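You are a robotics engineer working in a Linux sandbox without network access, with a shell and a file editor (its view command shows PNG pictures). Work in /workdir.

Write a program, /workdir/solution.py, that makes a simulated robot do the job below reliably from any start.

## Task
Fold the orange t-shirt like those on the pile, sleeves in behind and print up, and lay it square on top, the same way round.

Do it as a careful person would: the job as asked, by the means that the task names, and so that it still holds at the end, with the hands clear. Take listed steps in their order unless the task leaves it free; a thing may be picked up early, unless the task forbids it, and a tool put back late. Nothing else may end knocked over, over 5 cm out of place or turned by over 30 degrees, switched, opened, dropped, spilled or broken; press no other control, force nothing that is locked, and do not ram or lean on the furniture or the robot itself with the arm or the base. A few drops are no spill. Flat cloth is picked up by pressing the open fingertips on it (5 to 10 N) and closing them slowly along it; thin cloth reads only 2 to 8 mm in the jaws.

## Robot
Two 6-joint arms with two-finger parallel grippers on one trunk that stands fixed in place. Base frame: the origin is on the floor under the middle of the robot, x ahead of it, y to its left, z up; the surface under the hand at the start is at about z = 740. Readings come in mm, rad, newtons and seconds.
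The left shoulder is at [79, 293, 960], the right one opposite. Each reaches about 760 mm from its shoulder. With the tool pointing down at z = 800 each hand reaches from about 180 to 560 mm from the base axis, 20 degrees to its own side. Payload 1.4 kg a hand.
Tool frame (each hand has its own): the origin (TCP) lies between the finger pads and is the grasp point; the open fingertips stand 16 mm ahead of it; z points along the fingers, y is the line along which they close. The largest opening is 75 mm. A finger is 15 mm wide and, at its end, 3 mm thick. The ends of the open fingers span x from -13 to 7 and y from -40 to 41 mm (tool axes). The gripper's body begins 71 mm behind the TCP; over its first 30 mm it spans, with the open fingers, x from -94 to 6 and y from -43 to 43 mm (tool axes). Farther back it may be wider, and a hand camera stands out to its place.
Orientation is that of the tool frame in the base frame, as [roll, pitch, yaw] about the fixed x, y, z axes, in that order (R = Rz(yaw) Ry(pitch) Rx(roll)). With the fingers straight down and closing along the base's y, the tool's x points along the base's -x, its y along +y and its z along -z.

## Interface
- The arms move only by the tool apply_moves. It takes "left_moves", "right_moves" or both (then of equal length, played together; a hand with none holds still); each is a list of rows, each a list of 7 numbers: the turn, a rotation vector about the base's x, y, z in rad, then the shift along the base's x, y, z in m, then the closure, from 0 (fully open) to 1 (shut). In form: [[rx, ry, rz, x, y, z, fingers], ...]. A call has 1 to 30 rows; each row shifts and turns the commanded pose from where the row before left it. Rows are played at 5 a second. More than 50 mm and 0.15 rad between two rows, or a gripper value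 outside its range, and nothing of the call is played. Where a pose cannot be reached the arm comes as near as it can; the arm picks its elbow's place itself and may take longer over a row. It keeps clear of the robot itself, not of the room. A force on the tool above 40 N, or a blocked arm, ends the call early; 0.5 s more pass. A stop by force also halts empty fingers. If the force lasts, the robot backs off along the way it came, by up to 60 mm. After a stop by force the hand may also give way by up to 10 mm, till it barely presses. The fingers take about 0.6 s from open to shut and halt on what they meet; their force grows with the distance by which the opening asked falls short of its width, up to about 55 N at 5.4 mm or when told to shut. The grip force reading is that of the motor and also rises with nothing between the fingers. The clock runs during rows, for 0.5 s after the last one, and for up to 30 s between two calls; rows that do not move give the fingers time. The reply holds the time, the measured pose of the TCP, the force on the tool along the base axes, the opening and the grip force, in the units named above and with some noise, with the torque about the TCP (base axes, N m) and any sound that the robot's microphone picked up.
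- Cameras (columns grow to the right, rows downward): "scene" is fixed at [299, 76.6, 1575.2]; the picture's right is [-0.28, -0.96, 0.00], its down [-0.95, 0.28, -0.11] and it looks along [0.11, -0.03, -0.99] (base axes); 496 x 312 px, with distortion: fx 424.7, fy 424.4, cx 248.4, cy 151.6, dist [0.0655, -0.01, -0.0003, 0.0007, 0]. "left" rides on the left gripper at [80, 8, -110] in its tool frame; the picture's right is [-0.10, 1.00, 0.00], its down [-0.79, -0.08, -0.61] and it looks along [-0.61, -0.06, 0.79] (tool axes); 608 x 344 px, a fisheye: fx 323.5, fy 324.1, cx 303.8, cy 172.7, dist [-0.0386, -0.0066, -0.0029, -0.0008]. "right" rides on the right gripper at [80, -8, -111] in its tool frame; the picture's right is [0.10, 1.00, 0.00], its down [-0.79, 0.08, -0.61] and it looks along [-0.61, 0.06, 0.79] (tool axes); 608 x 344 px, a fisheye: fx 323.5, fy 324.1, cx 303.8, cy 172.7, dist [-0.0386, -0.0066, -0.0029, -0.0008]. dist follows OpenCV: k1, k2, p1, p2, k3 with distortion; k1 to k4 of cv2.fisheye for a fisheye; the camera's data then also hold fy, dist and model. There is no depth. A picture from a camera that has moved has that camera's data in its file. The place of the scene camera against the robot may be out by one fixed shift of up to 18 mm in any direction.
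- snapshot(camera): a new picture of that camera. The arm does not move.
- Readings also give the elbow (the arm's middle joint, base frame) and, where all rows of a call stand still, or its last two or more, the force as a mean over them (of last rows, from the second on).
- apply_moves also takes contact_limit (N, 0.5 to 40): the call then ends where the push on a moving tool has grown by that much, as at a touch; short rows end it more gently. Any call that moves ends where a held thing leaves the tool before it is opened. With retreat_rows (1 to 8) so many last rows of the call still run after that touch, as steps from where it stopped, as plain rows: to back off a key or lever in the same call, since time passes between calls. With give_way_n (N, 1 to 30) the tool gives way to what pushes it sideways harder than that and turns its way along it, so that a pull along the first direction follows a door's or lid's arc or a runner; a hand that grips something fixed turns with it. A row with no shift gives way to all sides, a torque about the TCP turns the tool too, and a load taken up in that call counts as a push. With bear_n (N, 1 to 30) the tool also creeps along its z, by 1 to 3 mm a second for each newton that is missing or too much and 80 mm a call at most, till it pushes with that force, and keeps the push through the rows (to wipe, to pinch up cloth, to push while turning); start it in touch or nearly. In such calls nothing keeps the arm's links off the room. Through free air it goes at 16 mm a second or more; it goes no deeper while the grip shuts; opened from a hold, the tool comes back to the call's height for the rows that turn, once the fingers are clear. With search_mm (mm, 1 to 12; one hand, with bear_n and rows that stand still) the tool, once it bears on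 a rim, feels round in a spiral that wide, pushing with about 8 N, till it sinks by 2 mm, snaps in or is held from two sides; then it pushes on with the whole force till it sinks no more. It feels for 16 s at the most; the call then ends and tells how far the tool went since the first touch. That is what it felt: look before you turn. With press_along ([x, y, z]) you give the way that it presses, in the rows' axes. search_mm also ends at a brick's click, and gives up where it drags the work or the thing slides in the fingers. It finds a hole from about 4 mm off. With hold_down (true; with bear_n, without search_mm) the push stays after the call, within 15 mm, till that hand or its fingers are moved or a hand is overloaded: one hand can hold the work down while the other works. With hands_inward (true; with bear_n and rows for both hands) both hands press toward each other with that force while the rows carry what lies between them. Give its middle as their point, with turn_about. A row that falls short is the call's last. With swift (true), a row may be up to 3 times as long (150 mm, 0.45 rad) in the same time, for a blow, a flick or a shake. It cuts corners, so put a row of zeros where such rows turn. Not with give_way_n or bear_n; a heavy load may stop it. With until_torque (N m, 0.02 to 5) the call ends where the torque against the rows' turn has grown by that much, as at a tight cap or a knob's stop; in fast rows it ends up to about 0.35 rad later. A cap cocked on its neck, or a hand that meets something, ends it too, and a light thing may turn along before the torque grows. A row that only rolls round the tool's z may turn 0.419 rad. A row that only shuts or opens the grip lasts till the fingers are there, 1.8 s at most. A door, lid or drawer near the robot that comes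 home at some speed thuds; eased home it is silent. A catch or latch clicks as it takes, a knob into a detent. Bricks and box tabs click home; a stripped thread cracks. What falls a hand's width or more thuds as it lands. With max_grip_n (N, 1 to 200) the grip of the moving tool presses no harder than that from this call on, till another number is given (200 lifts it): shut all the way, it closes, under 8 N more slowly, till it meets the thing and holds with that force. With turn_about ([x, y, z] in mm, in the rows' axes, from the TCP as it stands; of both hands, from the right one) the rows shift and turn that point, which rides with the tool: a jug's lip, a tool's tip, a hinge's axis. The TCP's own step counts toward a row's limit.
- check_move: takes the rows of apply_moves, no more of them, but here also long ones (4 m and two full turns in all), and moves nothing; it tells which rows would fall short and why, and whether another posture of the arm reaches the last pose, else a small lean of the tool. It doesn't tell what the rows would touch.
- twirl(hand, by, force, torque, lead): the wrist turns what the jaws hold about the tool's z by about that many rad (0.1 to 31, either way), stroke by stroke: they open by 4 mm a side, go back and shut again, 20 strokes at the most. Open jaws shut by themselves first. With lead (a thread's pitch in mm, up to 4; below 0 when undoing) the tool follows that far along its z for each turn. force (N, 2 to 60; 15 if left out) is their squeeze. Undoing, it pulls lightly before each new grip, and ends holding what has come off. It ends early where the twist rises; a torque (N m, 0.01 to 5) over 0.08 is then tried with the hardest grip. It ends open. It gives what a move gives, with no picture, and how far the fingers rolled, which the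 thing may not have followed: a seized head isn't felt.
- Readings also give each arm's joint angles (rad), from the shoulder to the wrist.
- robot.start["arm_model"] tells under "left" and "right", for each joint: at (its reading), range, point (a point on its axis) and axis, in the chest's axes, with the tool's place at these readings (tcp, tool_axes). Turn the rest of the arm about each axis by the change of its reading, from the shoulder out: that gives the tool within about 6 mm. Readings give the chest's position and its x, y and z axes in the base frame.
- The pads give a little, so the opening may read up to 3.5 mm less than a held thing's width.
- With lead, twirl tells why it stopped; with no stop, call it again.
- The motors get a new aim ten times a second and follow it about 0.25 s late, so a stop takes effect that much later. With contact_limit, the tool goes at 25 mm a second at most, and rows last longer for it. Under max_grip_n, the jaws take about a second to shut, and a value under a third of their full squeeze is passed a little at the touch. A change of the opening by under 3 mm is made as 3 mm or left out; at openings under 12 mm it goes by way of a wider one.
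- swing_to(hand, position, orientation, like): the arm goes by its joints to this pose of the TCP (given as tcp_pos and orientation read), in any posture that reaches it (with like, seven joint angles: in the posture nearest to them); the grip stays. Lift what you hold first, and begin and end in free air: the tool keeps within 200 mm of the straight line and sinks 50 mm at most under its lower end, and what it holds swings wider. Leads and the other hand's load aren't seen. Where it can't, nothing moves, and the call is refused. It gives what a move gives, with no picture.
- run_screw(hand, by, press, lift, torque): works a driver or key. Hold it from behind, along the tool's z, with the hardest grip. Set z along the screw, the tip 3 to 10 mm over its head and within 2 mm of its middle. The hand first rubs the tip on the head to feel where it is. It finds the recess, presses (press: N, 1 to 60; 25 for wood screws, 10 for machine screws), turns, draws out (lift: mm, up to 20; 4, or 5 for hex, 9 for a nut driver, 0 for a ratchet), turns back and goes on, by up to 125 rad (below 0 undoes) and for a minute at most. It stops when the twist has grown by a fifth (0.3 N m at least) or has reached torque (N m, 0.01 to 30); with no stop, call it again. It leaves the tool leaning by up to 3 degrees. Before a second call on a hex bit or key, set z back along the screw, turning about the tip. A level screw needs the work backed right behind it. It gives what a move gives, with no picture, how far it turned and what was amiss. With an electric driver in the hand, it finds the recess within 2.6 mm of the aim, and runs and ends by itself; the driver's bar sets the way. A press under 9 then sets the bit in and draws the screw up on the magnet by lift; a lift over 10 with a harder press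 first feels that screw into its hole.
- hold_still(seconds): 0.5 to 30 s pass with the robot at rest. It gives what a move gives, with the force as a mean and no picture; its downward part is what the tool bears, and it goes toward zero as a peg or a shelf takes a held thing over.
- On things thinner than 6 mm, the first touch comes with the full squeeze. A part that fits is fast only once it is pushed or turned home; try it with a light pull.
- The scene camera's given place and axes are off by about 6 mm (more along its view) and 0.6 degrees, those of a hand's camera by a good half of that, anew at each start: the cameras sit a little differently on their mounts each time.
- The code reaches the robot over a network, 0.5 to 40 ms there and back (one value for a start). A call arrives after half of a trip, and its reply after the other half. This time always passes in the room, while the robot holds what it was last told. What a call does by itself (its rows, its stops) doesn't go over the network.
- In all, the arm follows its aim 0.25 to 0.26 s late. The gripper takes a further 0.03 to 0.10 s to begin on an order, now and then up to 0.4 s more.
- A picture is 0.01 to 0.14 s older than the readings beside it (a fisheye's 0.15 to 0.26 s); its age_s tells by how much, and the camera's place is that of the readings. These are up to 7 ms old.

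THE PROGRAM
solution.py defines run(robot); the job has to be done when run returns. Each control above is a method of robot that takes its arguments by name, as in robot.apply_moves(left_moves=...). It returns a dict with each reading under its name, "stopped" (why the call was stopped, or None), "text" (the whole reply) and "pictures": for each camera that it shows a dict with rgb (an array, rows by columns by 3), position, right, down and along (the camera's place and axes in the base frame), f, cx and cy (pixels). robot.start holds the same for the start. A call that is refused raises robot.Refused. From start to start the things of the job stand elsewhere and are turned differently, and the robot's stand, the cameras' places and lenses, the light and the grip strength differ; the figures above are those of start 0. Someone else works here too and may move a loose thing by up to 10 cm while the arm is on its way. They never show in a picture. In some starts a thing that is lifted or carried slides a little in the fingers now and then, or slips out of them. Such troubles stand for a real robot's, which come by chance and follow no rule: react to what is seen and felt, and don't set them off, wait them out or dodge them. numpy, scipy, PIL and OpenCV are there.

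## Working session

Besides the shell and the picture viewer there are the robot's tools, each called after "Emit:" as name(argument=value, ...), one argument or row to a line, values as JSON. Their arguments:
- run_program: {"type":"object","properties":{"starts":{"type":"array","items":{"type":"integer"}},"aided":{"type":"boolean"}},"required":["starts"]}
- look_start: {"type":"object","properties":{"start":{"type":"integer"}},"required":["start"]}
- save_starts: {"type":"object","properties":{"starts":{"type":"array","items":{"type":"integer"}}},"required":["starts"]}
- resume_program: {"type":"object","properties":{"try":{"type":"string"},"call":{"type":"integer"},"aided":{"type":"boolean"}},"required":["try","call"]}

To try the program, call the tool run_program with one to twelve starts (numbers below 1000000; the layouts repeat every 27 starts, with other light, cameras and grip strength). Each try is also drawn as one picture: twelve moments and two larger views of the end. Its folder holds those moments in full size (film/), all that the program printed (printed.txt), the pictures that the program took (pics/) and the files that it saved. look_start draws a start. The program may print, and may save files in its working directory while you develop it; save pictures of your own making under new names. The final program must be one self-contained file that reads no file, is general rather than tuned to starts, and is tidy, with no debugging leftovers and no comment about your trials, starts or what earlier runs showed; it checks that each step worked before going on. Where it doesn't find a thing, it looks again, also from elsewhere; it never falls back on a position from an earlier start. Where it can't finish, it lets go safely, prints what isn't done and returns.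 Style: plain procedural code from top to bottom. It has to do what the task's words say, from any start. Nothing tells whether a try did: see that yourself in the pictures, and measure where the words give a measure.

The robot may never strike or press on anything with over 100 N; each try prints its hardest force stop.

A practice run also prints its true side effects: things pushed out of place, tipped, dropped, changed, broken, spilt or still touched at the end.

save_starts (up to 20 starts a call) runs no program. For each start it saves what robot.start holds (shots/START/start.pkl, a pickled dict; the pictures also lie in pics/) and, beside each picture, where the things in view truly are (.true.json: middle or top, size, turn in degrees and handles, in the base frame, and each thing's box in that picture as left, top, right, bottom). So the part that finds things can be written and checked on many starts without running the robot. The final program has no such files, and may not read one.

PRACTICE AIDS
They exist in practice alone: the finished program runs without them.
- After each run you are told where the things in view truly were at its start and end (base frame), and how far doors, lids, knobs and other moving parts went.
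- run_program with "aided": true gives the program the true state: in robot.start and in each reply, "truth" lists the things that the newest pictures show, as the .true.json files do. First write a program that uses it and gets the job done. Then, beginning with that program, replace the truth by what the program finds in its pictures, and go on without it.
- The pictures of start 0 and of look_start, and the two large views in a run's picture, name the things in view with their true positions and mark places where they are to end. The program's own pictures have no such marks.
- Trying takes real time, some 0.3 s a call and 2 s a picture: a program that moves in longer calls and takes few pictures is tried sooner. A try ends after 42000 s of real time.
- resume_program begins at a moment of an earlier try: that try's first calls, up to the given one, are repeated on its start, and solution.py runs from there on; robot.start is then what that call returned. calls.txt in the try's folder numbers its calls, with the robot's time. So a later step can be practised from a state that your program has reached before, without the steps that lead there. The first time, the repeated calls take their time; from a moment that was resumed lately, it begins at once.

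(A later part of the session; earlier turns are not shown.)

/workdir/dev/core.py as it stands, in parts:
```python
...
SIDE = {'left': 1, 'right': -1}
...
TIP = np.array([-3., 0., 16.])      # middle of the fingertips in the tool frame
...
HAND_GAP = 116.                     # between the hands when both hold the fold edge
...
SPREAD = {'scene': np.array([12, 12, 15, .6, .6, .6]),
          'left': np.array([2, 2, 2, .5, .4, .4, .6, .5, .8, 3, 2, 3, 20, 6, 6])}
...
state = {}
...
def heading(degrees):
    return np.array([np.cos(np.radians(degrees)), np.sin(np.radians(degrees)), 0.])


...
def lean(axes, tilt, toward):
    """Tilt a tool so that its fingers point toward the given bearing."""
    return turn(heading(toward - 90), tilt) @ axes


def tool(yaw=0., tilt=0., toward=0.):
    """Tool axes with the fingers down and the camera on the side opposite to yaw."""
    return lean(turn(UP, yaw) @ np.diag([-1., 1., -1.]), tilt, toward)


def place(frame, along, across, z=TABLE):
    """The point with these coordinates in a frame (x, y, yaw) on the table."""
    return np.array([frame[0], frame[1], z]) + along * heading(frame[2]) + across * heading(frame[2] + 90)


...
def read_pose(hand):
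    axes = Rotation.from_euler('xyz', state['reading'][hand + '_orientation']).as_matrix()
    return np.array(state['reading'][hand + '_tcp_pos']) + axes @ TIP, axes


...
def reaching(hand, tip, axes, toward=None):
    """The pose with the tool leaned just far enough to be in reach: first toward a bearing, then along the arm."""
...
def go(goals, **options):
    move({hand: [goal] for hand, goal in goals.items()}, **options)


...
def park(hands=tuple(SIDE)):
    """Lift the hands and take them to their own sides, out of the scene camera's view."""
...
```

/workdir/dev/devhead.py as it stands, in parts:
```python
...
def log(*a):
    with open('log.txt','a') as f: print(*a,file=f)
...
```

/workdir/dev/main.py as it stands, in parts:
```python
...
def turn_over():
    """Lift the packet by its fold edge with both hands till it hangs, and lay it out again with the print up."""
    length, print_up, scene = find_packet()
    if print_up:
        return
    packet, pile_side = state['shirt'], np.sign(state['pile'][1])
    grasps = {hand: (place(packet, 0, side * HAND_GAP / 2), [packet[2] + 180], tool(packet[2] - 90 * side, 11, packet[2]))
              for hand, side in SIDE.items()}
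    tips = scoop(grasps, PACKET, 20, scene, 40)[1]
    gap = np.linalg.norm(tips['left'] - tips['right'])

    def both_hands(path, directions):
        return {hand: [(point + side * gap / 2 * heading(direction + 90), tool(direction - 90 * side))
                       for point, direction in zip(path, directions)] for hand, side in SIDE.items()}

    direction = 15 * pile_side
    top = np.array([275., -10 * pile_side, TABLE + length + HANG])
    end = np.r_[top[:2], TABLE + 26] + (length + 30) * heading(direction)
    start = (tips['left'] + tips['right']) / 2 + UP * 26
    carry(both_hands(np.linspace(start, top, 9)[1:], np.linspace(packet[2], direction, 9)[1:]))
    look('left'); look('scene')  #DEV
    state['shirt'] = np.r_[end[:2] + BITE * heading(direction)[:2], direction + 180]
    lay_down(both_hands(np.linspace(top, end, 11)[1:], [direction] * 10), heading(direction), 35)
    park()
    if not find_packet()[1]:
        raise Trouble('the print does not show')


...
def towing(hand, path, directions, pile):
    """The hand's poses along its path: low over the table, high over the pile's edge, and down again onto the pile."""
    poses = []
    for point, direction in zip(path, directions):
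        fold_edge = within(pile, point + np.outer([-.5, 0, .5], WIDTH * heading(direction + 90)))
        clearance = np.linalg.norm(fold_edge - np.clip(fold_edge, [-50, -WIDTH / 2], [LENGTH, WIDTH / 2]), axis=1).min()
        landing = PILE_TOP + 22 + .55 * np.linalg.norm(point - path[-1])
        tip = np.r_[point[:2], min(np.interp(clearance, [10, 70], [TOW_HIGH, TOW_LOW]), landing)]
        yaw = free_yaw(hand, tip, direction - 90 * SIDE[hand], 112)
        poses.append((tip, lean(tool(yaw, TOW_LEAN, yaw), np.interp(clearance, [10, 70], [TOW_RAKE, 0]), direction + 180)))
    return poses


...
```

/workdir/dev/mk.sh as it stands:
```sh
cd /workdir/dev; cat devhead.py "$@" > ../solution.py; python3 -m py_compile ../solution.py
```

View /workdir/tmp/m.png

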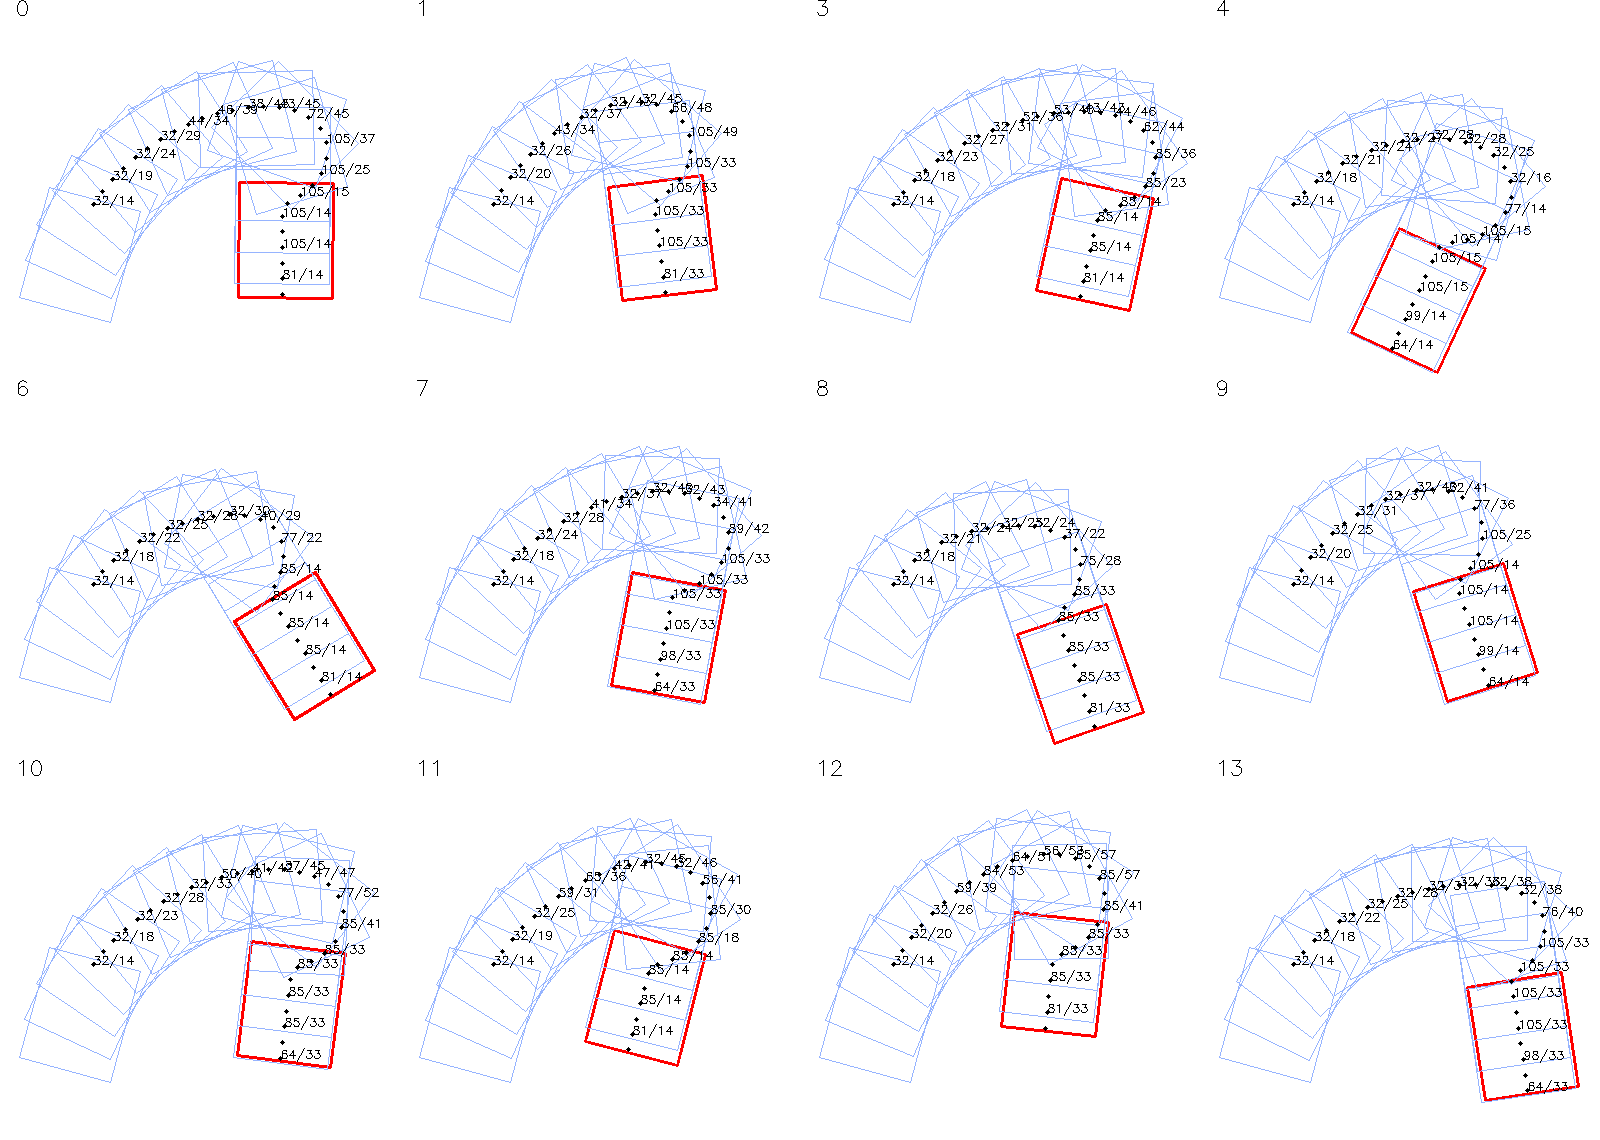

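```bash
cd /workdir/dev; sed -i 's/direction - 90 \* SIDE\[hand\], 112)/direction - 90 * SIDE[hand], 105)/' main.py; sh mk.sh core.py grasp.py main.py devtail.py; python3 dry.py 4 ; grep -c '??' ../tmp/dry/log.txt; grep -A22 'STEP turning' ../tmp/dry/log.txt | cut -c1-150
```

```text
The shirt lies folded on the pile.
1
STEP turning the print up
 c83 look_at t=79/2 |l [511 195 947] e=[0 0 0] re=0 tilt=9 op=75
   !! 
 c86 park t=83/2 |l [280 440 930] e=[0 0 0] re=0 tilt=0 op=75
   !! 
None
MEASURE [422.   63.3  -2. ] 229 189
KEEP half call 87
 c88 scoop t=87/2 |l [424 121 833] e=[0 0 0] re=0 tilt=11 op=40 |r [420   5 833] e=[0 0 0] re=0 tilt=11 op=40
   !! 
 c89 scoop t=87/2 |l [424 121 798] e=[0 0 0] re=0 tilt=11 op=40 |r [420   5 798] e=[0 0 0] re=0 tilt=11 op=40
   !! 
 c90 scoop t=88/3 |l [424 121 782] e=[0 0 0] re=0 tilt=11 op=40 |r [420   5 782] e=[0 0 0] re=0 tilt=11 op=40
   !! 
   offset left None
   offset right None
 c94 scoop t=89/3 |l [424 121 752] e=[0 0 0] re=0 tilt=11 op=40 |r [420   5 752] e=[0 0 0] re=0 tilt=11 op=40
   !! 
 c95 scoop t=90/3 |l [424 121 745] e=[ 0  0 -7] re=0 tilt=11 op=40 |r [420   5 745] e=[ 0  0 -7] re=0 tilt=11 op=40
   !! 
 c96 scoop t=92/3 |l [443 121 745] e=[0 0 0] re=0 tilt=11 op=3 |r [439   5 745] e=[0 0 0] re=0 tilt=11 op=3
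   !! 
   held left 19 3
```

Emit:
run_program(
  starts=[108,109,111,112,114,115,116,117,118,119,120,121],
  aided=true,
)

```text
start 108: the program ran to its end; ended at 154 s after 122 calls; force stops 0; side effects: none; picture: runs/015_start108/film.png
truly, at the start (base frame, mm): orange t-shirt middle [529.0, -1.0, 742.0], its own corners (two of the hem, then the upper outer ends) [[313.0, -188.0, 742.0], [284.0, 144.0, 742.0], [621.0, 260.0, 743.0], [666.0, -243.0, 743.0]], the middle of its top edge [731.0, 17.0, 742.0], 100% lying open; folded orange t-shirt middle [452.0, -438.0, 771.0], turned -90.0 degrees; folded orange t-shirt middle [462.0, -435.0, 750.0], turned -93.0 degrees
truly, at the end (base frame, mm): orange t-shirt middle [530.0, 5.0, 752.0], its own corners (two of the hem, then the upper outer ends) [[617.0, -59.0, 764.0], [604.0, 81.0, 766.0], [573.0, -30.0, 755.0], [561.0, 24.0, 757.0]], the middle of its top edge [651.0, 14.0, 742.0], 30% lying open; folded orange t-shirt middle [452.0, -438.0, 771.0], turned -90.0 degrees; folded orange t-shirt middle [462.0, -435.0, 750.0], turned -93.0 degrees
Trouble in turning the print up: a move was stopped (stopped in row 1 (left hand): the arm was blocked (arm near the other arm); the commanded pose is now the measured one)
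Trouble in turning the print up: a move was stopped (stopped in row 1 (left hand): the arm was blocked (arm near the other arm); the commanded pose is now the measured one)
Trouble in turning the print up: a move was stopped (stopped in row 1 (left hand): the arm was blocked (arm near the other arm); the commanded pose is now the measured one)
Not done: turning the print up, taking the shirt to the pile, leaving the shirt square on the pile

start 109: the program ran to its end; ended at 152 s after 119 calls; force stops 0; side effects: none; picture: runs/015_start109/film.png
truly, at the start (base frame, mm): orange t-shirt middle [456.0, -15.0, 742.0], its own corners (two of the hem, then the upper outer ends) [[227.0, -185.0, 742.0], [222.0, 148.0, 742.0], [567.0, 239.0, 743.0], [574.0, -266.0, 743.0]], the middle of its top edge [659.0, -12.0, 742.0], 100% lying open; folded orange t-shirt middle [452.0, -388.0, 771.0], turned -83.0 degrees; folded orange t-shirt middle [464.0, -379.0, 750.0], turned -86.0 degrees
truly, at the end (base frame, mm): orange t-shirt middle [535.0, -15.0, 751.0], its own corners (two of the hem, then the upper outer ends) [[632.0, -91.0, 761.0], [610.0, 73.0, 765.0], [577.0, -55.0, 751.0], [560.0, 16.0, 753.0]], the middle of its top edge [656.0, -9.0, 742.0], 32% lying open; folded orange t-shirt middle [453.0, -388.0, 771.0], turned -83.0 degrees; folded orange t-shirt middle [464.0, -379.0, 750.0], turned -85.0 degrees
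Trouble in turning the print up: a move was stopped (stopped in row 1 (left hand): the arm was blocked (arm near the other arm); the commanded pose is now the measured one)
Trouble in turning the print up: a move was stopped (stopped in row 1 (left hand): the arm was blocked (arm near the other arm); the commanded pose is now the measured one)
Trouble in turning the print up: a move was stopped (stopped in row 1 (left hand): the arm was blocked (arm near the other arm); the commanded pose is now the measured one)
Not done: turning the print up, taking the shirt to the pile, leaving the shirt square on the pile

start 111: the program ran to its end; ended at 154 s after 122 calls; force stops 0; side effects: none; picture: runs/015_start111/film.png
truly, at the start (base frame, mm): orange t-shirt middle [475.0, -42.0, 742.0], its own corners (two of the hem, then the upper outer ends) [[223.0, -175.0, 742.0], [268.0, 155.0, 742.0], [623.0, 193.0, 743.0], [554.0, -307.0, 743.0]], the middle of its top edge [676.0, -69.0, 742.0], 100% lying open; folded orange t-shirt middle [448.0, -455.0, 771.0], turned -102.0 degrees; folded orange t-shirt middle [458.0, -456.0, 750.0], turned -105.0 degrees
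truly, at the end (base frame, mm): orange t-shirt middle [545.0, -50.0, 752.0], its own corners (two of the hem, then the upper outer ends) [[614.0, -124.0, 765.0], [605.0, 1.0, 766.0], [584.0, -99.0, 754.0], [589.0, -22.0, 756.0]], the middle of its top edge [670.0, -65.0, 742.0], 31% lying open; folded orange t-shirt middle [448.0, -455.0, 771.0], turned -102.0 degrees; folded orange t-shirt middle [458.0, -456.0, 750.0], turned -105.0 degrees
Trouble in turning the print up: a move was stopped (stopped in row 1 (left hand): the arm was blocked (arm near the other arm); the commanded pose is now the measured one)
Trouble in turning the print up: a move was stopped (stopped in row 1 (left hand): the arm was blocked (arm near the other arm); the commanded pose is now the measured one)
Trouble in turning the print up: a move was stopped (stopped in row 1 (left hand): the arm was blocked (arm near the other arm); the commanded pose is now the measured one)
Not done: turning the print up, taking the shirt to the pile, leaving the shirt square on the pile

start 112: the program ran to its end; ended at 156 s after 122 calls; force stops 0; side effects: none; picture: runs/015_start112/film.png
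truly, at the start (base frame, mm): orange t-shirt middle [440.0, 63.0, 742.0], its own corners (two of the hem, then the upper outer ends) [[203.0, -96.0, 742.0], [214.0, 237.0, 742.0], [563.0, 312.0, 743.0], [547.0, -193.0, 743.0]], the middle of its top edge [643.0, 57.0, 742.0], 100% lying open; folded orange t-shirt middle [333.0, -307.0, 771.0], turned -114.0 degrees; folded orange t-shirt middle [342.0, -303.0, 750.0], turned -117.0 degrees
truly, at the end (base frame, mm): orange t-shirt middle [517.0, 63.0, 752.0], its own corners (two of the hem, then the upper outer ends) [[611.0, 1.0, 759.0], [594.0, 138.0, 765.0], [552.0, 22.0, 754.0], [554.0, 104.0, 749.0]], the middle of its top edge [635.0, 62.0, 742.0], 31% lying open; folded orange t-shirt middle [333.0, -307.0, 771.0], turned -114.0 degrees; folded orange t-shirt middle [342.0, -303.0, 750.0], turned -117.0 degrees
Trouble in turning the print up: a move was stopped (stopped in row 1 (left hand): the arm was blocked (arm near the other arm); the commanded pose is now the measured one)
Trouble in turning the print up: a move was stopped (stopped in row 1 (left hand): the arm was blocked (arm near the other arm); the commanded pose is now the measured one)
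Trouble in turning the print up: a move was stopped (stopped in row 1 (left hand): the arm was blocked (arm near the other arm); the commanded pose is now the measured one)
Not done: turning the print up, taking the shirt to the pile, leaving the shirt square on the pile

start 114: the program ran to its end; ended at 164 s after 124 calls; force stops 0; side effects: none; picture: runs/015_start114/film.png
truly, at the start (base frame, mm): orange t-shirt middle [473.0, 43.0, 742.0], its own corners (two of the hem, then the upper outer ends) [[268.0, -156.0, 742.0], [220.0, 174.0, 742.0], [550.0, 309.0, 743.0], [624.0, -190.0, 743.0]], the middle of its top edge [674.0, 73.0, 742.0], 100% lying open; folded orange t-shirt middle [395.0, -462.0, 771.0], turned -58.0 degrees; folded orange t-shirt middle [401.0, -457.0, 750.0], turned -61.0 degrees
truly, at the end (base frame, mm): orange t-shirt middle [535.0, 52.0, 752.0], its own corners (two of the hem, then the upper outer ends) [[627.0, -1.0, 762.0], [602.0, 130.0, 762.0], [586.0, 18.0, 754.0], [553.0, 77.0, 759.0]], the middle of its top edge [655.0, 70.0, 742.0], 30% lying open; folded orange t-shirt middle [395.0, -462.0, 771.0], turned -58.0 degrees; folded orange t-shirt middle [401.0, -457.0, 750.0], turned -61.0 degrees
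Trouble in turning the print up: a move was stopped (stopped in row 1 (left hand): the arm was blocked (arm near the other arm); the commanded pose is now the measured one)
Trouble in turning the print up: a move was stopped (stopped in row 1 (left hand): the arm was blocked (forearm on the other arm); the commanded pose is now the measured one)
Trouble in turning the print up: a move was stopped (stopped in row 1 (left hand): the arm was blocked (forearm on the other arm); the commanded pose is now the measured one)
Not done: turning the print up, taking the shirt to the pile, leaving the shirt square on the pile

start 115: the program ran to its end; ended at 156 s after 122 calls; force stops 0; side effects: none; picture: runs/015_start115/film.png
truly, at the start (base frame, mm): orange t-shirt middle [524.0, 19.0, 742.0], its own corners (two of the hem, then the upper outer ends) [[275.0, -120.0, 742.0], [313.0, 211.0, 742.0], [667.0, 257.0, 743.0], [610.0, -244.0, 743.0]], the middle of its top edge [726.0, -4.0, 742.0], 100% lying open; folded orange t-shirt middle [420.0, -399.0, 771.0], turned -101.0 degrees; folded orange t-shirt middle [430.0, -401.0, 750.0], turned -103.0 degrees
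truly, at the end (base frame, mm): orange t-shirt middle [539.0, 16.0, 752.0], its own corners (two of the hem, then the upper outer ends) [[612.0, -57.0, 768.0], [605.0, 73.0, 762.0], [571.0, -23.0, 758.0], [588.0, 58.0, 750.0]], the middle of its top edge [660.0, 0.0, 742.0], 29% lying open; folded orange t-shirt middle [420.0, -399.0, 771.0], turned -101.0 degrees; folded orange t-shirt middle [430.0, -401.0, 750.0], turned -103.0 degrees
Trouble in turning the print up: a move was stopped (stopped in row 1 (left hand): the arm was blocked (arm near the other arm); the commanded pose is now the measured one)
Trouble in turning the print up: a move was stopped (stopped in row 1 (left hand): the arm was blocked (arm near the other arm); the commanded pose is now the measured one)
Trouble in turning the print up: a move was stopped (stopped in row 1 (left hand): the arm was blocked (arm near the other arm); the commanded pose is now the measured one)
Not done: turning the print up, taking the shirt to the pile, leaving the shirt square on the pile

start 116: the program ran to its end; ended at 158 s after 116 calls; force stops 0; side effects: none; picture: runs/015_start116/film.png
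truly, at the start (base frame, mm): orange t-shirt middle [449.0, 44.0, 742.0], its own corners (two of the hem, then the upper outer ends) [[194.0, -84.0, 742.0], [246.0, 245.0, 742.0], [602.0, 275.0, 743.0], [523.0, -223.0, 743.0]], the middle of its top edge [649.0, 12.0, 742.0], 100% lying open; folded orange t-shirt middle [354.0, -437.0, 771.0], turned -69.0 degrees; folded orange t-shirt middle [362.0, -428.0, 750.0], turned -72.0 degrees
truly, at the end (base frame, mm): orange t-shirt middle [523.0, 30.0, 752.0], its own corners (two of the hem, then the upper outer ends) [[606.0, -39.0, 760.0], [602.0, 85.0, 768.0], [555.0, -21.0, 754.0], [564.0, 55.0, 755.0]], the middle of its top edge [642.0, 20.0, 742.0], 30% lying open; folded orange t-shirt middle [354.0, -437.0, 771.0], turned -69.0 degrees; folded orange t-shirt middle [362.0, -428.0, 750.0], turned -72.0 degrees
Trouble in turning the print up: a move was stopped (stopped in row 1 (left hand): the arm was blocked (arm near the other arm); the commanded pose is now the measured one)
Trouble in turning the print up: a move was stopped (stopped in row 1 (left hand): the arm was blocked (arm near the other arm); the commanded pose is now the measured one)
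Trouble in turning the print up: a move was stopped (stopped in row 1 (left hand): the arm was blocked (arm near the other arm); the commanded pose is now the measured one)
Not done: turning the print up, taking the shirt to the pile, leaving the shirt square on the pile

start 117: the program ran to its end; ended at 158 s after 122 calls; force stops 0; side effects: none; picture: runs/015_start117/film.png
truly, at the start (base frame, mm): orange t-shirt middle [486.0, 3.0, 742.0], its own corners (two of the hem, then the upper outer ends) [[311.0, -223.0, 742.0], [217.0, 97.0, 742.0], [524.0, 277.0, 743.0], [668.0, -207.0, 743.0]], the middle of its top edge [680.0, 60.0, 742.0], 100% lying open; folded orange t-shirt middle [433.0, -415.0, 771.0], turned -73.0 degrees; folded orange t-shirt middle [442.0, -404.0, 750.0], turned -76.0 degrees
truly, at the end (base frame, mm): orange t-shirt middle [556.0, 14.0, 752.0], its own corners (two of the hem, then the upper outer ends) [[668.0, -16.0, 755.0], [626.0, 102.0, 761.0], [604.0, -16.0, 755.0], [563.0, 37.0, 754.0]], the middle of its top edge [667.0, 56.0, 742.0], 31% lying open; folded orange t-shirt middle [433.0, -415.0, 771.0], turned -73.0 degrees; folded orange t-shirt middle [442.0, -404.0, 750.0], turned -76.0 degrees
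Trouble in turning the print up: a move was stopped (stopped in row 1 (left hand): the arm was blocked (arm near the other arm); the commanded pose is now the measured one)
Trouble in turning the print up: a move was stopped (stopped in row 1 (left hand): the arm was blocked (arm near the other arm); the commanded pose is now the measured one)
Trouble in turning the print up: a move was stopped (stopped in row 1 (left hand): the arm was blocked (arm near the other arm); the commanded pose is now the measured one)
Not done: turning the print up, taking the shirt to the pile, leaving the shirt square on the pile

start 118: the program ran to its end; ended at 147 s after 114 calls; force stops 0; side effects: none; picture: runs/015_start118/film.png
truly, at the start (base frame, mm): orange t-shirt middle [513.0, 11.0, 742.0], its own corners (two of the hem, then the upper outer ends) [[337.0, -214.0, 742.0], [244.0, 106.0, 742.0], [553.0, 285.0, 743.0], [693.0, -200.0, 743.0]], the middle of its top edge [708.0, 67.0, 742.0], 100% lying open; folded orange t-shirt middle [450.0, -448.0, 771.0], turned -98.0 degrees; folded orange t-shirt middle [460.0, -452.0, 750.0], turned -101.0 degrees
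truly, at the end (base frame, mm): orange t-shirt middle [563.0, 15.0, 752.0], its own corners (two of the hem, then the upper outer ends) [[656.0, -26.0, 765.0], [601.0, 104.0, 762.0], [620.0, -11.0, 755.0], [584.0, 44.0, 756.0]], the middle of its top edge [681.0, 57.0, 742.0], 31% lying open; folded orange t-shirt middle [450.0, -448.0, 771.0], turned -98.0 degrees; folded orange t-shirt middle [460.0, -452.0, 750.0], turned -101.0 degrees
Trouble in turning the print up: a move was stopped (stopped in row 17 (left hand): the arm was blocked (arm near the other arm); the commanded pose is now the measured one)
Trouble in turning the print up: a move was stopped (stopped in row 1 (left hand): the arm was blocked (arm near the other arm); the commanded pose is now the measured one)
Trouble in turning the print up: a move was stopped (stopped in row 17 (left hand): the arm was blocked (arm near the other arm); the commanded pose is now the measured one)
Not done: turning the print up, taking the shirt to the pile, leaving the shirt square on the pile

start 119: the program ran to its end; ended at 154 s after 116 calls; force stops 0; side effects: none; picture: runs/015_start119/film.png
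truly, at the start (base frame, mm): orange t-shirt middle [453.0, 130.0, 742.0], its own corners (two of the hem, then the upper outer ends) [[197.0, 4.0, 742.0], [252.0, 333.0, 742.0], [608.0, 360.0, 743.0], [524.0, -138.0, 743.0]], the middle of its top edge [653.0, 96.0, 742.0], 100% lying open; folded orange t-shirt middle [461.0, -357.0, 771.0], turned -104.0 degrees; folded orange t-shirt middle [470.0, -357.0, 750.0], turned -107.0 degrees
truly, at the end (base frame, mm): orange t-shirt middle [532.0, 119.0, 752.0], its own corners (two of the hem, then the upper outer ends) [[628.0, 40.0, 747.0], [622.0, 182.0, 764.0], [552.0, 76.0, 761.0], [566.0, 137.0, 756.0]], the middle of its top edge [648.0, 107.0, 742.0], 30% lying open; folded orange t-shirt middle [461.0, -357.0, 771.0], turned -104.0 degrees; folded orange t-shirt middle [470.0, -357.0, 750.0], turned -107.0 degrees
Trouble in turning the print up: a move was stopped (stopped in row 1 (left hand): the arm was blocked (forearm on the other arm); the commanded pose is now the measured one)
Trouble in turning the print up: a move was stopped (stopped in row 1 (left hand): the arm was blocked (forearm on the other arm); the commanded pose is now the measured one)
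Trouble in turning the print up: a move was stopped (stopped in row 1 (left hand): the arm was blocked (forearm on the other arm); the commanded pose is now the measured one)
Not done: turning the print up, taking the shirt to the pile, leaving the shirt square on the pile

start 120: the program ran to its end; ended at 156 s after 116 calls; force stops 0; side effects: none; picture: runs/015_start120/film.png
truly, at the start (base frame, mm): orange t-shirt middle [496.0, 42.0, 742.0], its own corners (two of the hem, then the upper outer ends) [[235.0, -74.0, 742.0], [303.0, 252.0, 742.0], [660.0, 266.0, 743.0], [557.0, -229.0, 743.0]], the middle of its top edge [695.0, 1.0, 742.0], 100% lying open; folded orange t-shirt middle [501.0, -375.0, 771.0], turned -96.0 degrees; folded orange t-shirt middle [511.0, -378.0, 750.0], turned -99.0 degrees
truly, at the end (base frame, mm): orange t-shirt middle [545.0, 36.0, 752.0], its own corners (two of the hem, then the upper outer ends) [[609.0, -40.0, 766.0], [622.0, 91.0, 761.0], [576.0, -2.0, 761.0], [595.0, 77.0, 748.0]], the middle of its top edge [668.0, 10.0, 742.0], 31% lying open; folded orange t-shirt middle [501.0, -375.0, 771.0], turned -96.0 degrees; folded orange t-shirt middle [511.0, -378.0, 750.0], turned -99.0 degrees
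Trouble in turning the print up: a move was stopped (stopped in row 1 (left hand): the arm was blocked (arm near the other arm); the commanded pose is now the measured one)
Trouble in turning the print up: a move was stopped (stopped in row 1 (left hand): the arm was blocked (arm near the other arm); the commanded pose is now the measured one)
Trouble in turning the print up: a move was stopped (stopped in row 1 (left hand): the arm was blocked (arm near the other arm); the commanded pose is now the measured one)
Not done: turning the print up, taking the shirt to the pile, leaving the shirt square on the pile

start 121: the program ran to its end; ended at 157 s after 116 calls; force stops 0; side effects: none; picture: runs/015_start121/film.png
truly, at the start (base frame, mm): orange t-shirt middle [438.0, -129.0, 742.0], its own corners (two of the hem, then the upper outer ends) [[251.0, -344.0, 742.0], [175.0, -19.0, 742.0], [492.0, 143.0, 743.0], [607.0, -348.0, 743.0]], the middle of its top edge [635.0, -82.0, 742.0], 100% lying open; folded orange t-shirt middle [382.0, -509.0, 771.0], turned -82.0 degrees; folded orange t-shirt middle [394.0, -499.0, 750.0], turned -85.0 degrees
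truly, at the end (base frame, mm): orange t-shirt middle [524.0, -122.0, 752.0], its own corners (two of the hem, then the upper outer ends) [[631.0, -174.0, 763.0], [608.0, -34.0, 765.0], [562.0, -164.0, 762.0], [525.0, -103.0, 756.0]], the middle of its top edge [634.0, -100.0, 742.0], 29% lying open; folded orange t-shirt middle [382.0, -509.0, 771.0], turned -82.0 degrees; folded orange t-shirt middle [394.0, -499.0, 750.0], turned -85.0 degrees
Trouble in turning the print up: a move was stopped (stopped in row 1 (left hand): the arm was blocked (arm near the other arm); the commanded pose is now the measured one)
Trouble in turning the print up: a move was stopped (stopped in row 1 (left hand): the arm was blocked (arm near the other arm); the commanded pose is now the measured one)
Trouble in turning the print up: a move was stopped (stopped in row 1 (left hand): the arm was blocked (arm near the other arm); the commanded pose is now the measured one)
Not done: turning the print up, taking the shirt to the pile, leaving the shirt square on the pile
```

```bash
cd /workdir/dev; for s in 108 118 119; do grep -A14 -m1 'STEP turning' ../runs/015_start$s/log.txt | grep -v "^{" | cut -c1-170; done; grep -h 'scoop' ../runs/015_start108/log.txt | tail -12 | head -8 | cut -c1-150; grep -n -B3 -A3 'STEP turning' ../runs/015_start1{08,19,20}/log.txt | grep park | cut -c1-60
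```

```text
STEP turning the print up
 c96 look_at t=104/981 |l [508 145 947] e=[-4  2  3] re=1 tilt=10 op=74.9
 c99 park t=109/990 |l [283 440 926] e=[ 3  0 -4] re=1 tilt=1 op=74.9
MEASURE [437.3  -8.9   7. ] 213 197
KEEP half call 100
 c101 scoop t=113/996 |l [401 115 852] e=[-29  66  19] re=19 tilt=9 op=43.9 |r [ 414 -125  850] e=[-30 -59  17] re=18 tilt=9 op=43.9
   !! left hand OOR: row 15 (row 15: the arm would meet the other arm; short by 21.0 mm and 0.087 rad)
   !! right hand OOR: row 15 (row 15: the arm would meet the other arm; short by 12.0 mm and 0.052 rad)
 c102 scoop t=114/997 |l [401 115 852] e=[-29  66  54] re=19 tilt=9 op=39.8 |r [ 414 -125  850] e=[-30 -59  52] re=17 tilt=9 op=40.1
   !! left hand OOR: row 1 (row 1: the arm would meet the other arm; short by 21.0 mm and 0.07 rad)
   !! right hand OOR: row 1 (row 1: the arm would meet the other arm; short by 19.0 mm and 0.07 rad)
   !! stopped in row 1 (left hand): the arm was blocked (arm near the other arm); the commanded pose is now the measured one
TROUBLE a move was stopped (stopped in row 1 (left hand): the arm was blocked (arm near the other arm); the commanded pose is now the measured one)
 c103 let_go t=115/999 |l [401 115 852] e=[0 0 0] re=0 tilt=9 op=39.8 |r [ 414 -125  850] e=[0 0 0] re=0 tilt=9 op=40.1
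STEP turning the print up
 c90 look_at t=99/930 |l [492 156 944] e=[-6  3  3] re=1 tilt=10 op=74.6
 c93 park t=104/940 |l [284 440 925] e=[ 4  0 -5] re=2 tilt=0 op=74.6
MEASURE [459.3 -22.9  19.5] 218 196
KEEP half call 94
 c95 scoop t=108/948 |l [401 122 852] e=[-39  90  19] re=22 tilt=8 op=45.5 |r [ 426 -162  855] e=[-53 -85  22] re=30 tilt=9 op=45.9
   !! stopped in row 17 (left hand): the arm was blocked (arm near the other arm); the commanded pose is now the measured one
TROUBLE a move was stopped (stopped in row 17 (left hand): the arm was blocked (arm near the other arm); the commanded pose is now the measured one)
 c96 let_go t=109/950 |l [401 123 853] e=[0 1 1] re=0 tilt=8 op=39.6 |r [ 425 -163  855] e=[-1  0  0] re=0 tilt=9 op=39.9
 c97 park t=112/955 |l [279 442 935] e=[-1  2  5] re=1 tilt=1 op=72.6 |r [ 278 -441  932] e=[-2 -1  2] re=1 tilt=1 op=72.9
STEP turning the print up
 c98 look_at t=116/961 |l [489 153 937] e=[0 2 3] re=1 tilt=12 op=72.6
 c101 park t=120/969 |l [283 440 924] e=[ 3  0 -6] re=1 tilt=0 op=72.6
STEP turning the print up
 c90 look_at t=101/914 |l [524 248 956] e=[-6  2  5] re=1 tilt=10 op=75.0
 c93 park t=106/926 |l [286 439 926] e=[ 6 -1 -4] re=1 tilt=0 op=75.0
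MEASURE [427.  125.7  -8.6] 204 210
KEEP half call 94
 c95 scoop t=111/935 |l [412 206 842] e=[-23  23   9] re=12 tilt=10 op=40.9 |r [400  13 851] e=[-18 -55  18] re=12 tilt=13 op=42.1
   !! left hand OOR: row 16 (row 16: the arm would meet the other arm; short by 10.0 mm and 0.07 rad)
   !! right hand OOR: row 16 (row 16: the arm would meet the other arm; short by 29.0 mm and 0.105 rad)
 c96 scoop t=111/936 |l [412 207 841] e=[-24  24  43] re=12 tilt=9 op=40.9 |r [400  12 851] e=[-18 -56  53] re=12 tilt=13 op=39.1
   !! left hand OOR: row 1 (row 1: the arm would meet the other arm; short by 20.0 mm and 0.07 rad)
   !! right hand OOR: row 1 (row 1: the arm would meet the other arm; short by 29.0 mm and 0.087 rad)
   !! stopped in row 1 (left hand): the arm was blocked (forearm on the other arm); the commanded pose is now the measured one
TROUBLE a move was stopped (stopped in row 1 (left hand): the arm was blocked (forearm on the other arm); the commanded pose is now the measured one)
 c97 let_go t=112/938 |l [412 207 841] e=[0 0 0] re=0 tilt=9 op=40.9 |r [400  12 851] e=[0 0 0] re=0 tilt=13 op=39.1
 c77 scoop t=84/615 |l [304  67 795] e=[ 0 -4  2] re=0 tilt=25 op=45.1 |r [ 327 -105  795] e=[5 2 1] re=1 tilt=25 op=44.9
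 c78 scoop t=85/617 |l [307  70 780] e=[ 3 -1  2] re=0 tilt=25 op=45.1 |r [ 320 -106  776] e=[-2  1 -1] re=0 tilt=25 op=44.9
 c82 scoop t=86/629 |l [303  72 754] e=[ 2 -2  2] re=0 tilt=25 op=45.1 |r [ 319 -106  755] e=[4 2 3] re=0 tilt=25 op=44.9
 c83 scoop t=88/668 |l [303  70 748] e=[ 0 -2 -6] re=1 tilt=26 op=45.1 |r [ 319 -105  744] e=[  0   1 -11] re=0 tilt=25 op=44.9
 c84 scoop t=89/724 |l [315  56 749] e=[-4  0  1] re=2 tilt=28 op=4.8 |r [327 -89 745] e=[-5  0  1] re=2 tilt=27 op=4.6
 c87 scoop t=90/753 |l [314  62 757] e=[ -2   6 -18] re=2 tilt=26 op=4.8 |r [326 -90 754] e=[ -1  -1 -17] re=1 tilt=26 op=4.6
 c101 scoop t=113/996 |l [401 115 852] e=[-29  66  19] re=19 tilt=9 op=43.9 |r [ 414 -125  850] e=[-30 -59  17] re=18 tilt=9 op=43.9
 c102 scoop t=114/997 |l [401 115 852] e=[-29  66  54] re=19 tilt=9 op=39.8 |r [ 414 -125  850] e=[-30 -59  52] re=17 tilt=9 op=40.1
../runs/015_start108/log.txt-78- c95 park t=101/975 |l [286 
../runs/015_start108/log.txt-81- c99 park t=109/990 |l [283 
../runs/015_start108/log.txt-94- c104 park t=118/1003 |l [28
../runs/015_start108/log.txt-97- c108 park t=127/1015 |l [27
../runs/015_start108/log.txt-110- c113 park t=136/1031 |l [2
../runs/015_start108/log.txt-113- c117 park t=144/1047 |l [2
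../runs/015_start119/log.txt-74- c89 park t=97/908 |l [282 4
../runs/015_start119/log.txt-77- c93 park t=106/926 |l [286 
../runs/015_start119/log.txt-90- c98 park t=116/945 |l [279 
../runs/015_start119/log.txt-93- c102 park t=125/962 |l [280
../runs/015_start119/log.txt-106- c107 park t=135/980 |l [28
../runs/015_start119/log.txt-109- c111 park t=144/996 |l [28
../runs/015_start120/log.txt-74- c89 park t=100/971 |l [284 
../runs/015_start120/log.txt-77- c93 park t=109/984 |l [283 
../runs/015_start120/log.txt-90- c98 park t=119/998 |l [279 
../runs/015_start120/log.txt-93- c102 park t=128/1016 |l [28
../runs/015_start120/log.txt-106- c107 park t=138/1031 |l [2
../runs/015_start120/log.txt-109- c111 park t=147/1049 |l [2
```

```bash
cd /workdir/dev; cat > e10.py <<'E'


def run(robot):
    state.update(robot=robot, reading=robot.start, n=0, t0=time.time(), opening={hand: 75 for hand in SIDE})
    state['error'] = {name: np.zeros(len(spread)) for name, spread in SPREAD.items()}
    park()
    for gap in (110, 130):
      for tilt in (20, 26, 32, 38):
        out = ''
        for x, y, z, d, rake in (430, 0, 790, 0, 11), (460, 20, 790, 18, 11), (425, 125, 790, -10, 11), (425, -125, 790, 14, 11), (275, 10, 970, -15, 0), (400, -20, 870, -15, 0), (530, -60, 790, -15, 0):
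            moves = {}
            for hand, side in SIDE.items():
                tip, axes = reaching(hand, np.array([x, y, z]) + side * gap / 2 * heading(d + 90), lean(tool(d - 90 * side, tilt, d - 90 * side), rake, d))
                t0, a0 = read_pose(hand)
                moves[hand + '_moves'] = [np.r_[Rotation.from_matrix(axes @ a0.T).as_rotvec(), (tip - axes @ TIP - t0 + a0 @ TIP) / 1000, .5].tolist()]
            t = robot.check_move(**moves)['text']
            import re
            out += ' | ' + (','.join(re.findall(r'(?:other arm|joint \d|short by [\d.]+ mm)', t)).replace('short by ', '') or 'ok')
        log(gap, tilt, out)
    log(t)
E
sh mk.sh core.py e10.py
```

```text
(no output)
```

Emit:
run_program(
  starts=[0],
  aided=true,
)

```text
start 0: the program ran to its end; ended at 4 s after 57 calls; force stops 0; side effects: none; picture: runs/016_start0/film.png
truly, at the start (base frame, mm): orange t-shirt middle [529.0, -1.0, 742.0], its own corners (two of the hem, then the upper outer ends) [[313.0, -188.0, 742.0], [284.0, 144.0, 742.0], [621.0, 260.0, 743.0], [666.0, -243.0, 743.0]], the middle of its top edge [731.0, 17.0, 742.0], 100% lying open
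truly, at the end (base frame, mm): orange t-shirt middle [529.0, -1.0, 742.0], its own corners (two of the hem, then the upper outer ends) [[313.0, -188.0, 742.0], [284.0, 144.0, 742.0], [621.0, 260.0, 743.0], [666.0, -243.0, 743.0]], the middle of its top edge [731.0, 17.0, 742.0], 100% lying open; folded orange t-shirt middle [452.0, -438.0, 771.0], turned -90.0 degrees; folded orange t-shirt middle [462.0, -435.0, 750.0], turned -93.0 degrees
```

```bash
cd /workdir/runs; cat 016_start0/log.txt | cut -c1-330
```

```text
 c1 park t=2/3 |l [277 436 930] e=[-3 -4  0] re=1 tilt=1 op=75.0 |r [ 276 -437  930] e=[-4  3  0] re=0 tilt=0 op=75.0
110 20  | ok | ok | ok | ok | ok | ok | ok
110 26  | ok | ok | ok | ok | ok | ok | ok
110 32  | ok | ok | ok | ok | ok | ok | ok
110 38  | ok | ok | ok | ok | ok | ok | ok
130 20  | ok | ok | ok | ok | ok | ok | ok
130 26  | ok | ok | ok | ok | ok | ok | ok
130 32  | ok | ok | ok | ok | ok | ok | ok
130 38  | ok | ok | ok | ok | ok | ok | ok
every row is in reach
```

```bash
cd /workdir/dev; cat > e10.py <<'E'


def run(robot):
    state.update(robot=robot, reading=robot.start, n=0, t0=time.time(), opening={hand: 75 for hand in SIDE})
    state['error'] = {name: np.zeros(len(spread)) for name, spread in SPREAD.items()}
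    park()
    gap = 112
    for tilt in (38, 32, 26, 20):
        log('TILT', tilt)
        try:
            for x, y, z, d, rake in (430, 0, 790, 0, 11), (460, 20, 790, 18, 11), (425, 125, 790, -10, 11), (425, -125, 790, 14, 11), (275, 10, 970, -15, 0), (400, -20, 870, -15, 0), (530, -60, 790, -15, 0):
                go({hand: (*reaching(hand, np.array([x, y, z]) + side * gap / 2 * heading(d + 90), lean(tool(d - 90 * side, tilt, d - 90 * side), rake, d)), 40) for hand, side in SIDE.items()})
        except Trouble as t:
            log(t); park()
E
sh mk.sh core.py e10.py
```

```text
(no output)
```

Emit:
run_program(
  starts=[0],
)

```text
start 0: the program ran to its end; ended at 48 s after 29 calls; force stops 0; side effects: none; picture: runs/017_start0/film.png
truly, at the start (base frame, mm): orange t-shirt middle [529.0, -1.0, 742.0], its own corners (two of the hem, then the upper outer ends) [[313.0, -188.0, 742.0], [284.0, 144.0, 742.0], [621.0, 260.0, 743.0], [666.0, -243.0, 743.0]], the middle of its top edge [731.0, 17.0, 742.0], 100% lying open
truly, at the end (base frame, mm): orange t-shirt middle [529.0, -1.0, 742.0], its own corners (two of the hem, then the upper outer ends) [[313.0, -188.0, 742.0], [284.0, 144.0, 742.0], [621.0, 260.0, 743.0], [666.0, -243.0, 743.0]], the middle of its top edge [731.0, 17.0, 742.0], 100% lying open; folded orange t-shirt middle [462.0, -435.0, 750.0], turned -93.0 degrees; folded orange t-shirt middle [452.0, -438.0, 771.0], turned -90.0 degrees
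```

```bash
cd /workdir/runs; cat 017_start0/log.txt | sed 's/ run t=[0-9/]*//; s/op=[0-9.]*//g' | cut -c1-130
```

```text
 c1 park t=2/2 |l [277 436 932] e=[-3 -4  2] re=0 tilt=0  |r [ 277 -436  930] e=[-3  4  0] re=0 tilt=0 
TILT 38
 c2 |l [434  63 789] e=[ 4  7 -1] re=1 tilt=39  |r [432 -65 792] e=[ 2 -9  2] re=1 tilt=39 
 c3 |l [442  72 784] e=[ 0 -1 -6] re=1 tilt=39  |r [478 -30 792] e=[0 4 2] re=1 tilt=39 
 c4 |l [433 176 797] e=[-1 -4  7] re=1 tilt=40  |r [417  70 779] e=[  2   0 -11] re=1 tilt=39 
 c5 |l [412 -66 794] e=[1 5 4] re=1 tilt=40  |r [ 439 -177  801] e=[ 1  2 11] re=1 tilt=39 
 c6 |l [288  62 957] e=[ -1  -2 -13] re=2 tilt=37  |r [257 -44 961] e=[-3  0 -9] re=1 tilt=38 
 c7 |l [413  36 878] e=[-2  1  8] re=1 tilt=38  |r [384 -75 873] e=[-2 -1  3] re=0 tilt=38 
 c8 |l [548 -10 793] e=[ 3 -4  3] re=1 tilt=42  |r [ 518 -113  793] e=[3 2 3] re=1 tilt=38 
TILT 32
 c9 |l [429  58 780] e=[ -1   2 -10] re=1 tilt=33  |r [428 -58 782] e=[-2 -2 -8] re=2 tilt=33 
 c10 |l [443  75 791] e=[0 1 1] re=0 tilt=34  |r [479 -33 798] e=[2 0 8] re=1 tilt=34 
 c11 |l [435 179 796] e=[ 0 -1  6] re=0 tilt=34  |r [414  70 783] e=[-1  0 -7] re=1 tilt=33 
 c12 |l [413 -71 793] e=[2 0 3] re=1 tilt=35  |r [ 434 -179  790] e=[-5  0  0] re=1 tilt=33 
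 c13 |l [287  64 961] e=[-3  0 -9] re=2 tilt=31  |r [266 -46 969] e=[ 6 -2 -1] re=1 tilt=32 
 c14 |l [414  36 878] e=[0 2 8] re=1 tilt=32  |r [382 -75 877] e=[-3 -1  7] re=1 tilt=32 
 c15 |l [546  -9 793] e=[ 1 -3  3] re=1 tilt=37  |r [ 520 -112  792] e=[5 2 2] re=1 tilt=32 
TILT 26
 c16 |l [430  58 780] e=[  0   2 -10] re=1 tilt=28  |r [429 -56 782] e=[-1  0 -8] re=2 tilt=27 
 c17 |l [441  75 787] e=[-2  2 -3] re=1 tilt=28  |r [476 -34 799] e=[-1 -1  9] re=1 tilt=28 
 c18 |l [433 177 791] e=[-2 -3  1] re=1 tilt=29  |r [414  70 789] e=[-1  0 -1] re=1 tilt=28 
 c19 |l [414 -70 799] e=[2 1 9] re=2 tilt=30  |r [ 436 -177  781] e=[-3  3 -9] re=1 tilt=27 
 c20 |l [287  65 960] e=[ -2   1 -10] re=2 tilt=24  |r [266 -45 970] e=[ 5 -1  0] re=1 tilt=26 
 c21 |l [417  35 878] e=[2 1 8] re=1 tilt=26  |r [383 -76 879] e=[-2 -2  9] re=1 tilt=26 
 c22 |l [545  -8 794] e=[ 0 -2  4] re=0 tilt=31  |r [ 519 -112  794] e=[4 2 4] re=1 tilt=27 
TILT 20
 c23 |l [429  62 777] e=[ -1   6 -13] re=2 tilt=21  |r [429 -61 778] e=[ -1  -5 -12] re=2 tilt=21 
 c24 |l [439  77 790] e=[-4  4  0] re=1 tilt=22  |r [477 -41 795] e=[-1 -8  5] re=2 tilt=22 
 c25 |l [438 186 787] e=[ 3  6 -3] re=2 tilt=22  |r [417  65 793] e=[ 2 -5  3] re=1 tilt=23 
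 c26 |l [411 -56 788] e=[-1 15 -2] re=2 tilt=22  |r [ 437 -174  786] e=[-1  5 -4] re=1 tilt=23 
 c27 |l [366 -11 851] e=[  77  -76 -119] re=20 tilt=18  |r [ 373 -137  849] e=[ 113  -92 -121] re=20 tilt=20 
   !! right hand OOR: row 3 (row 3: the arm would meet the other arm; short by 3.0 mm and 0.0 rad)
 c28 |l [372  -4 859] e=[-43 -38 -11] re=14 tilt=19  |r [ 376 -122  854] e=[ -9 -48 -16] re=18 tilt=22 
   !! right hand OOR: row 1 (row 1: the arm would meet the other arm; short by 18.0 mm and 0.087 rad)
 c29 |l [562 -16 805] e=[ 18 -10  15] re=4 tilt=30  |r [ 510 -116  798] e=[-6 -2  8] re=1 tilt=20 
```

```bash
cd /workdir/dev; python3 - <<'E'
s=open('main.py').read()
s=s.replace("""    grasps = {hand: (place(packet, 0, side * HAND_GAP / 2), [packet[2] + 180], tool(packet[2] - 90 * side, 11, packet[2]))
              for hand, side in SIDE.items()}
""","""
    def facing(side, direction):
        return tool(direction - 90 * side, 33, direction - 90 * side)

    grasps = {hand: (place(packet, 0, side * HAND_GAP / 2), [packet[2] + 180], lean(facing(side, packet[2]), 11, packet[2]))
              for hand, side in SIDE.items()}
""")
s=s.replace("heading(direction + 90), tool(direction - 90 * side))","heading(direction + 90), facing(side, direction))")
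open('main.py','w').write(s)
E
sh mk.sh core.py grasp.py main.py devtail.py; python3 dry.py 0 1 3 4 6 7 8 9 10 11 12 13 2>&1 | sort | uniq -c;  grep -E '=====|\?\?' ../tmp/dry/log.txt | awk '/=====/{s=$2} /\?\?/{print s,$0}' | cut -c1-70 | grep -v '^13'
```

```text
     12 The shirt lies folded on the pile.
4    ?? limit right [ 203. -239.  804.] q6 117 span 180
```

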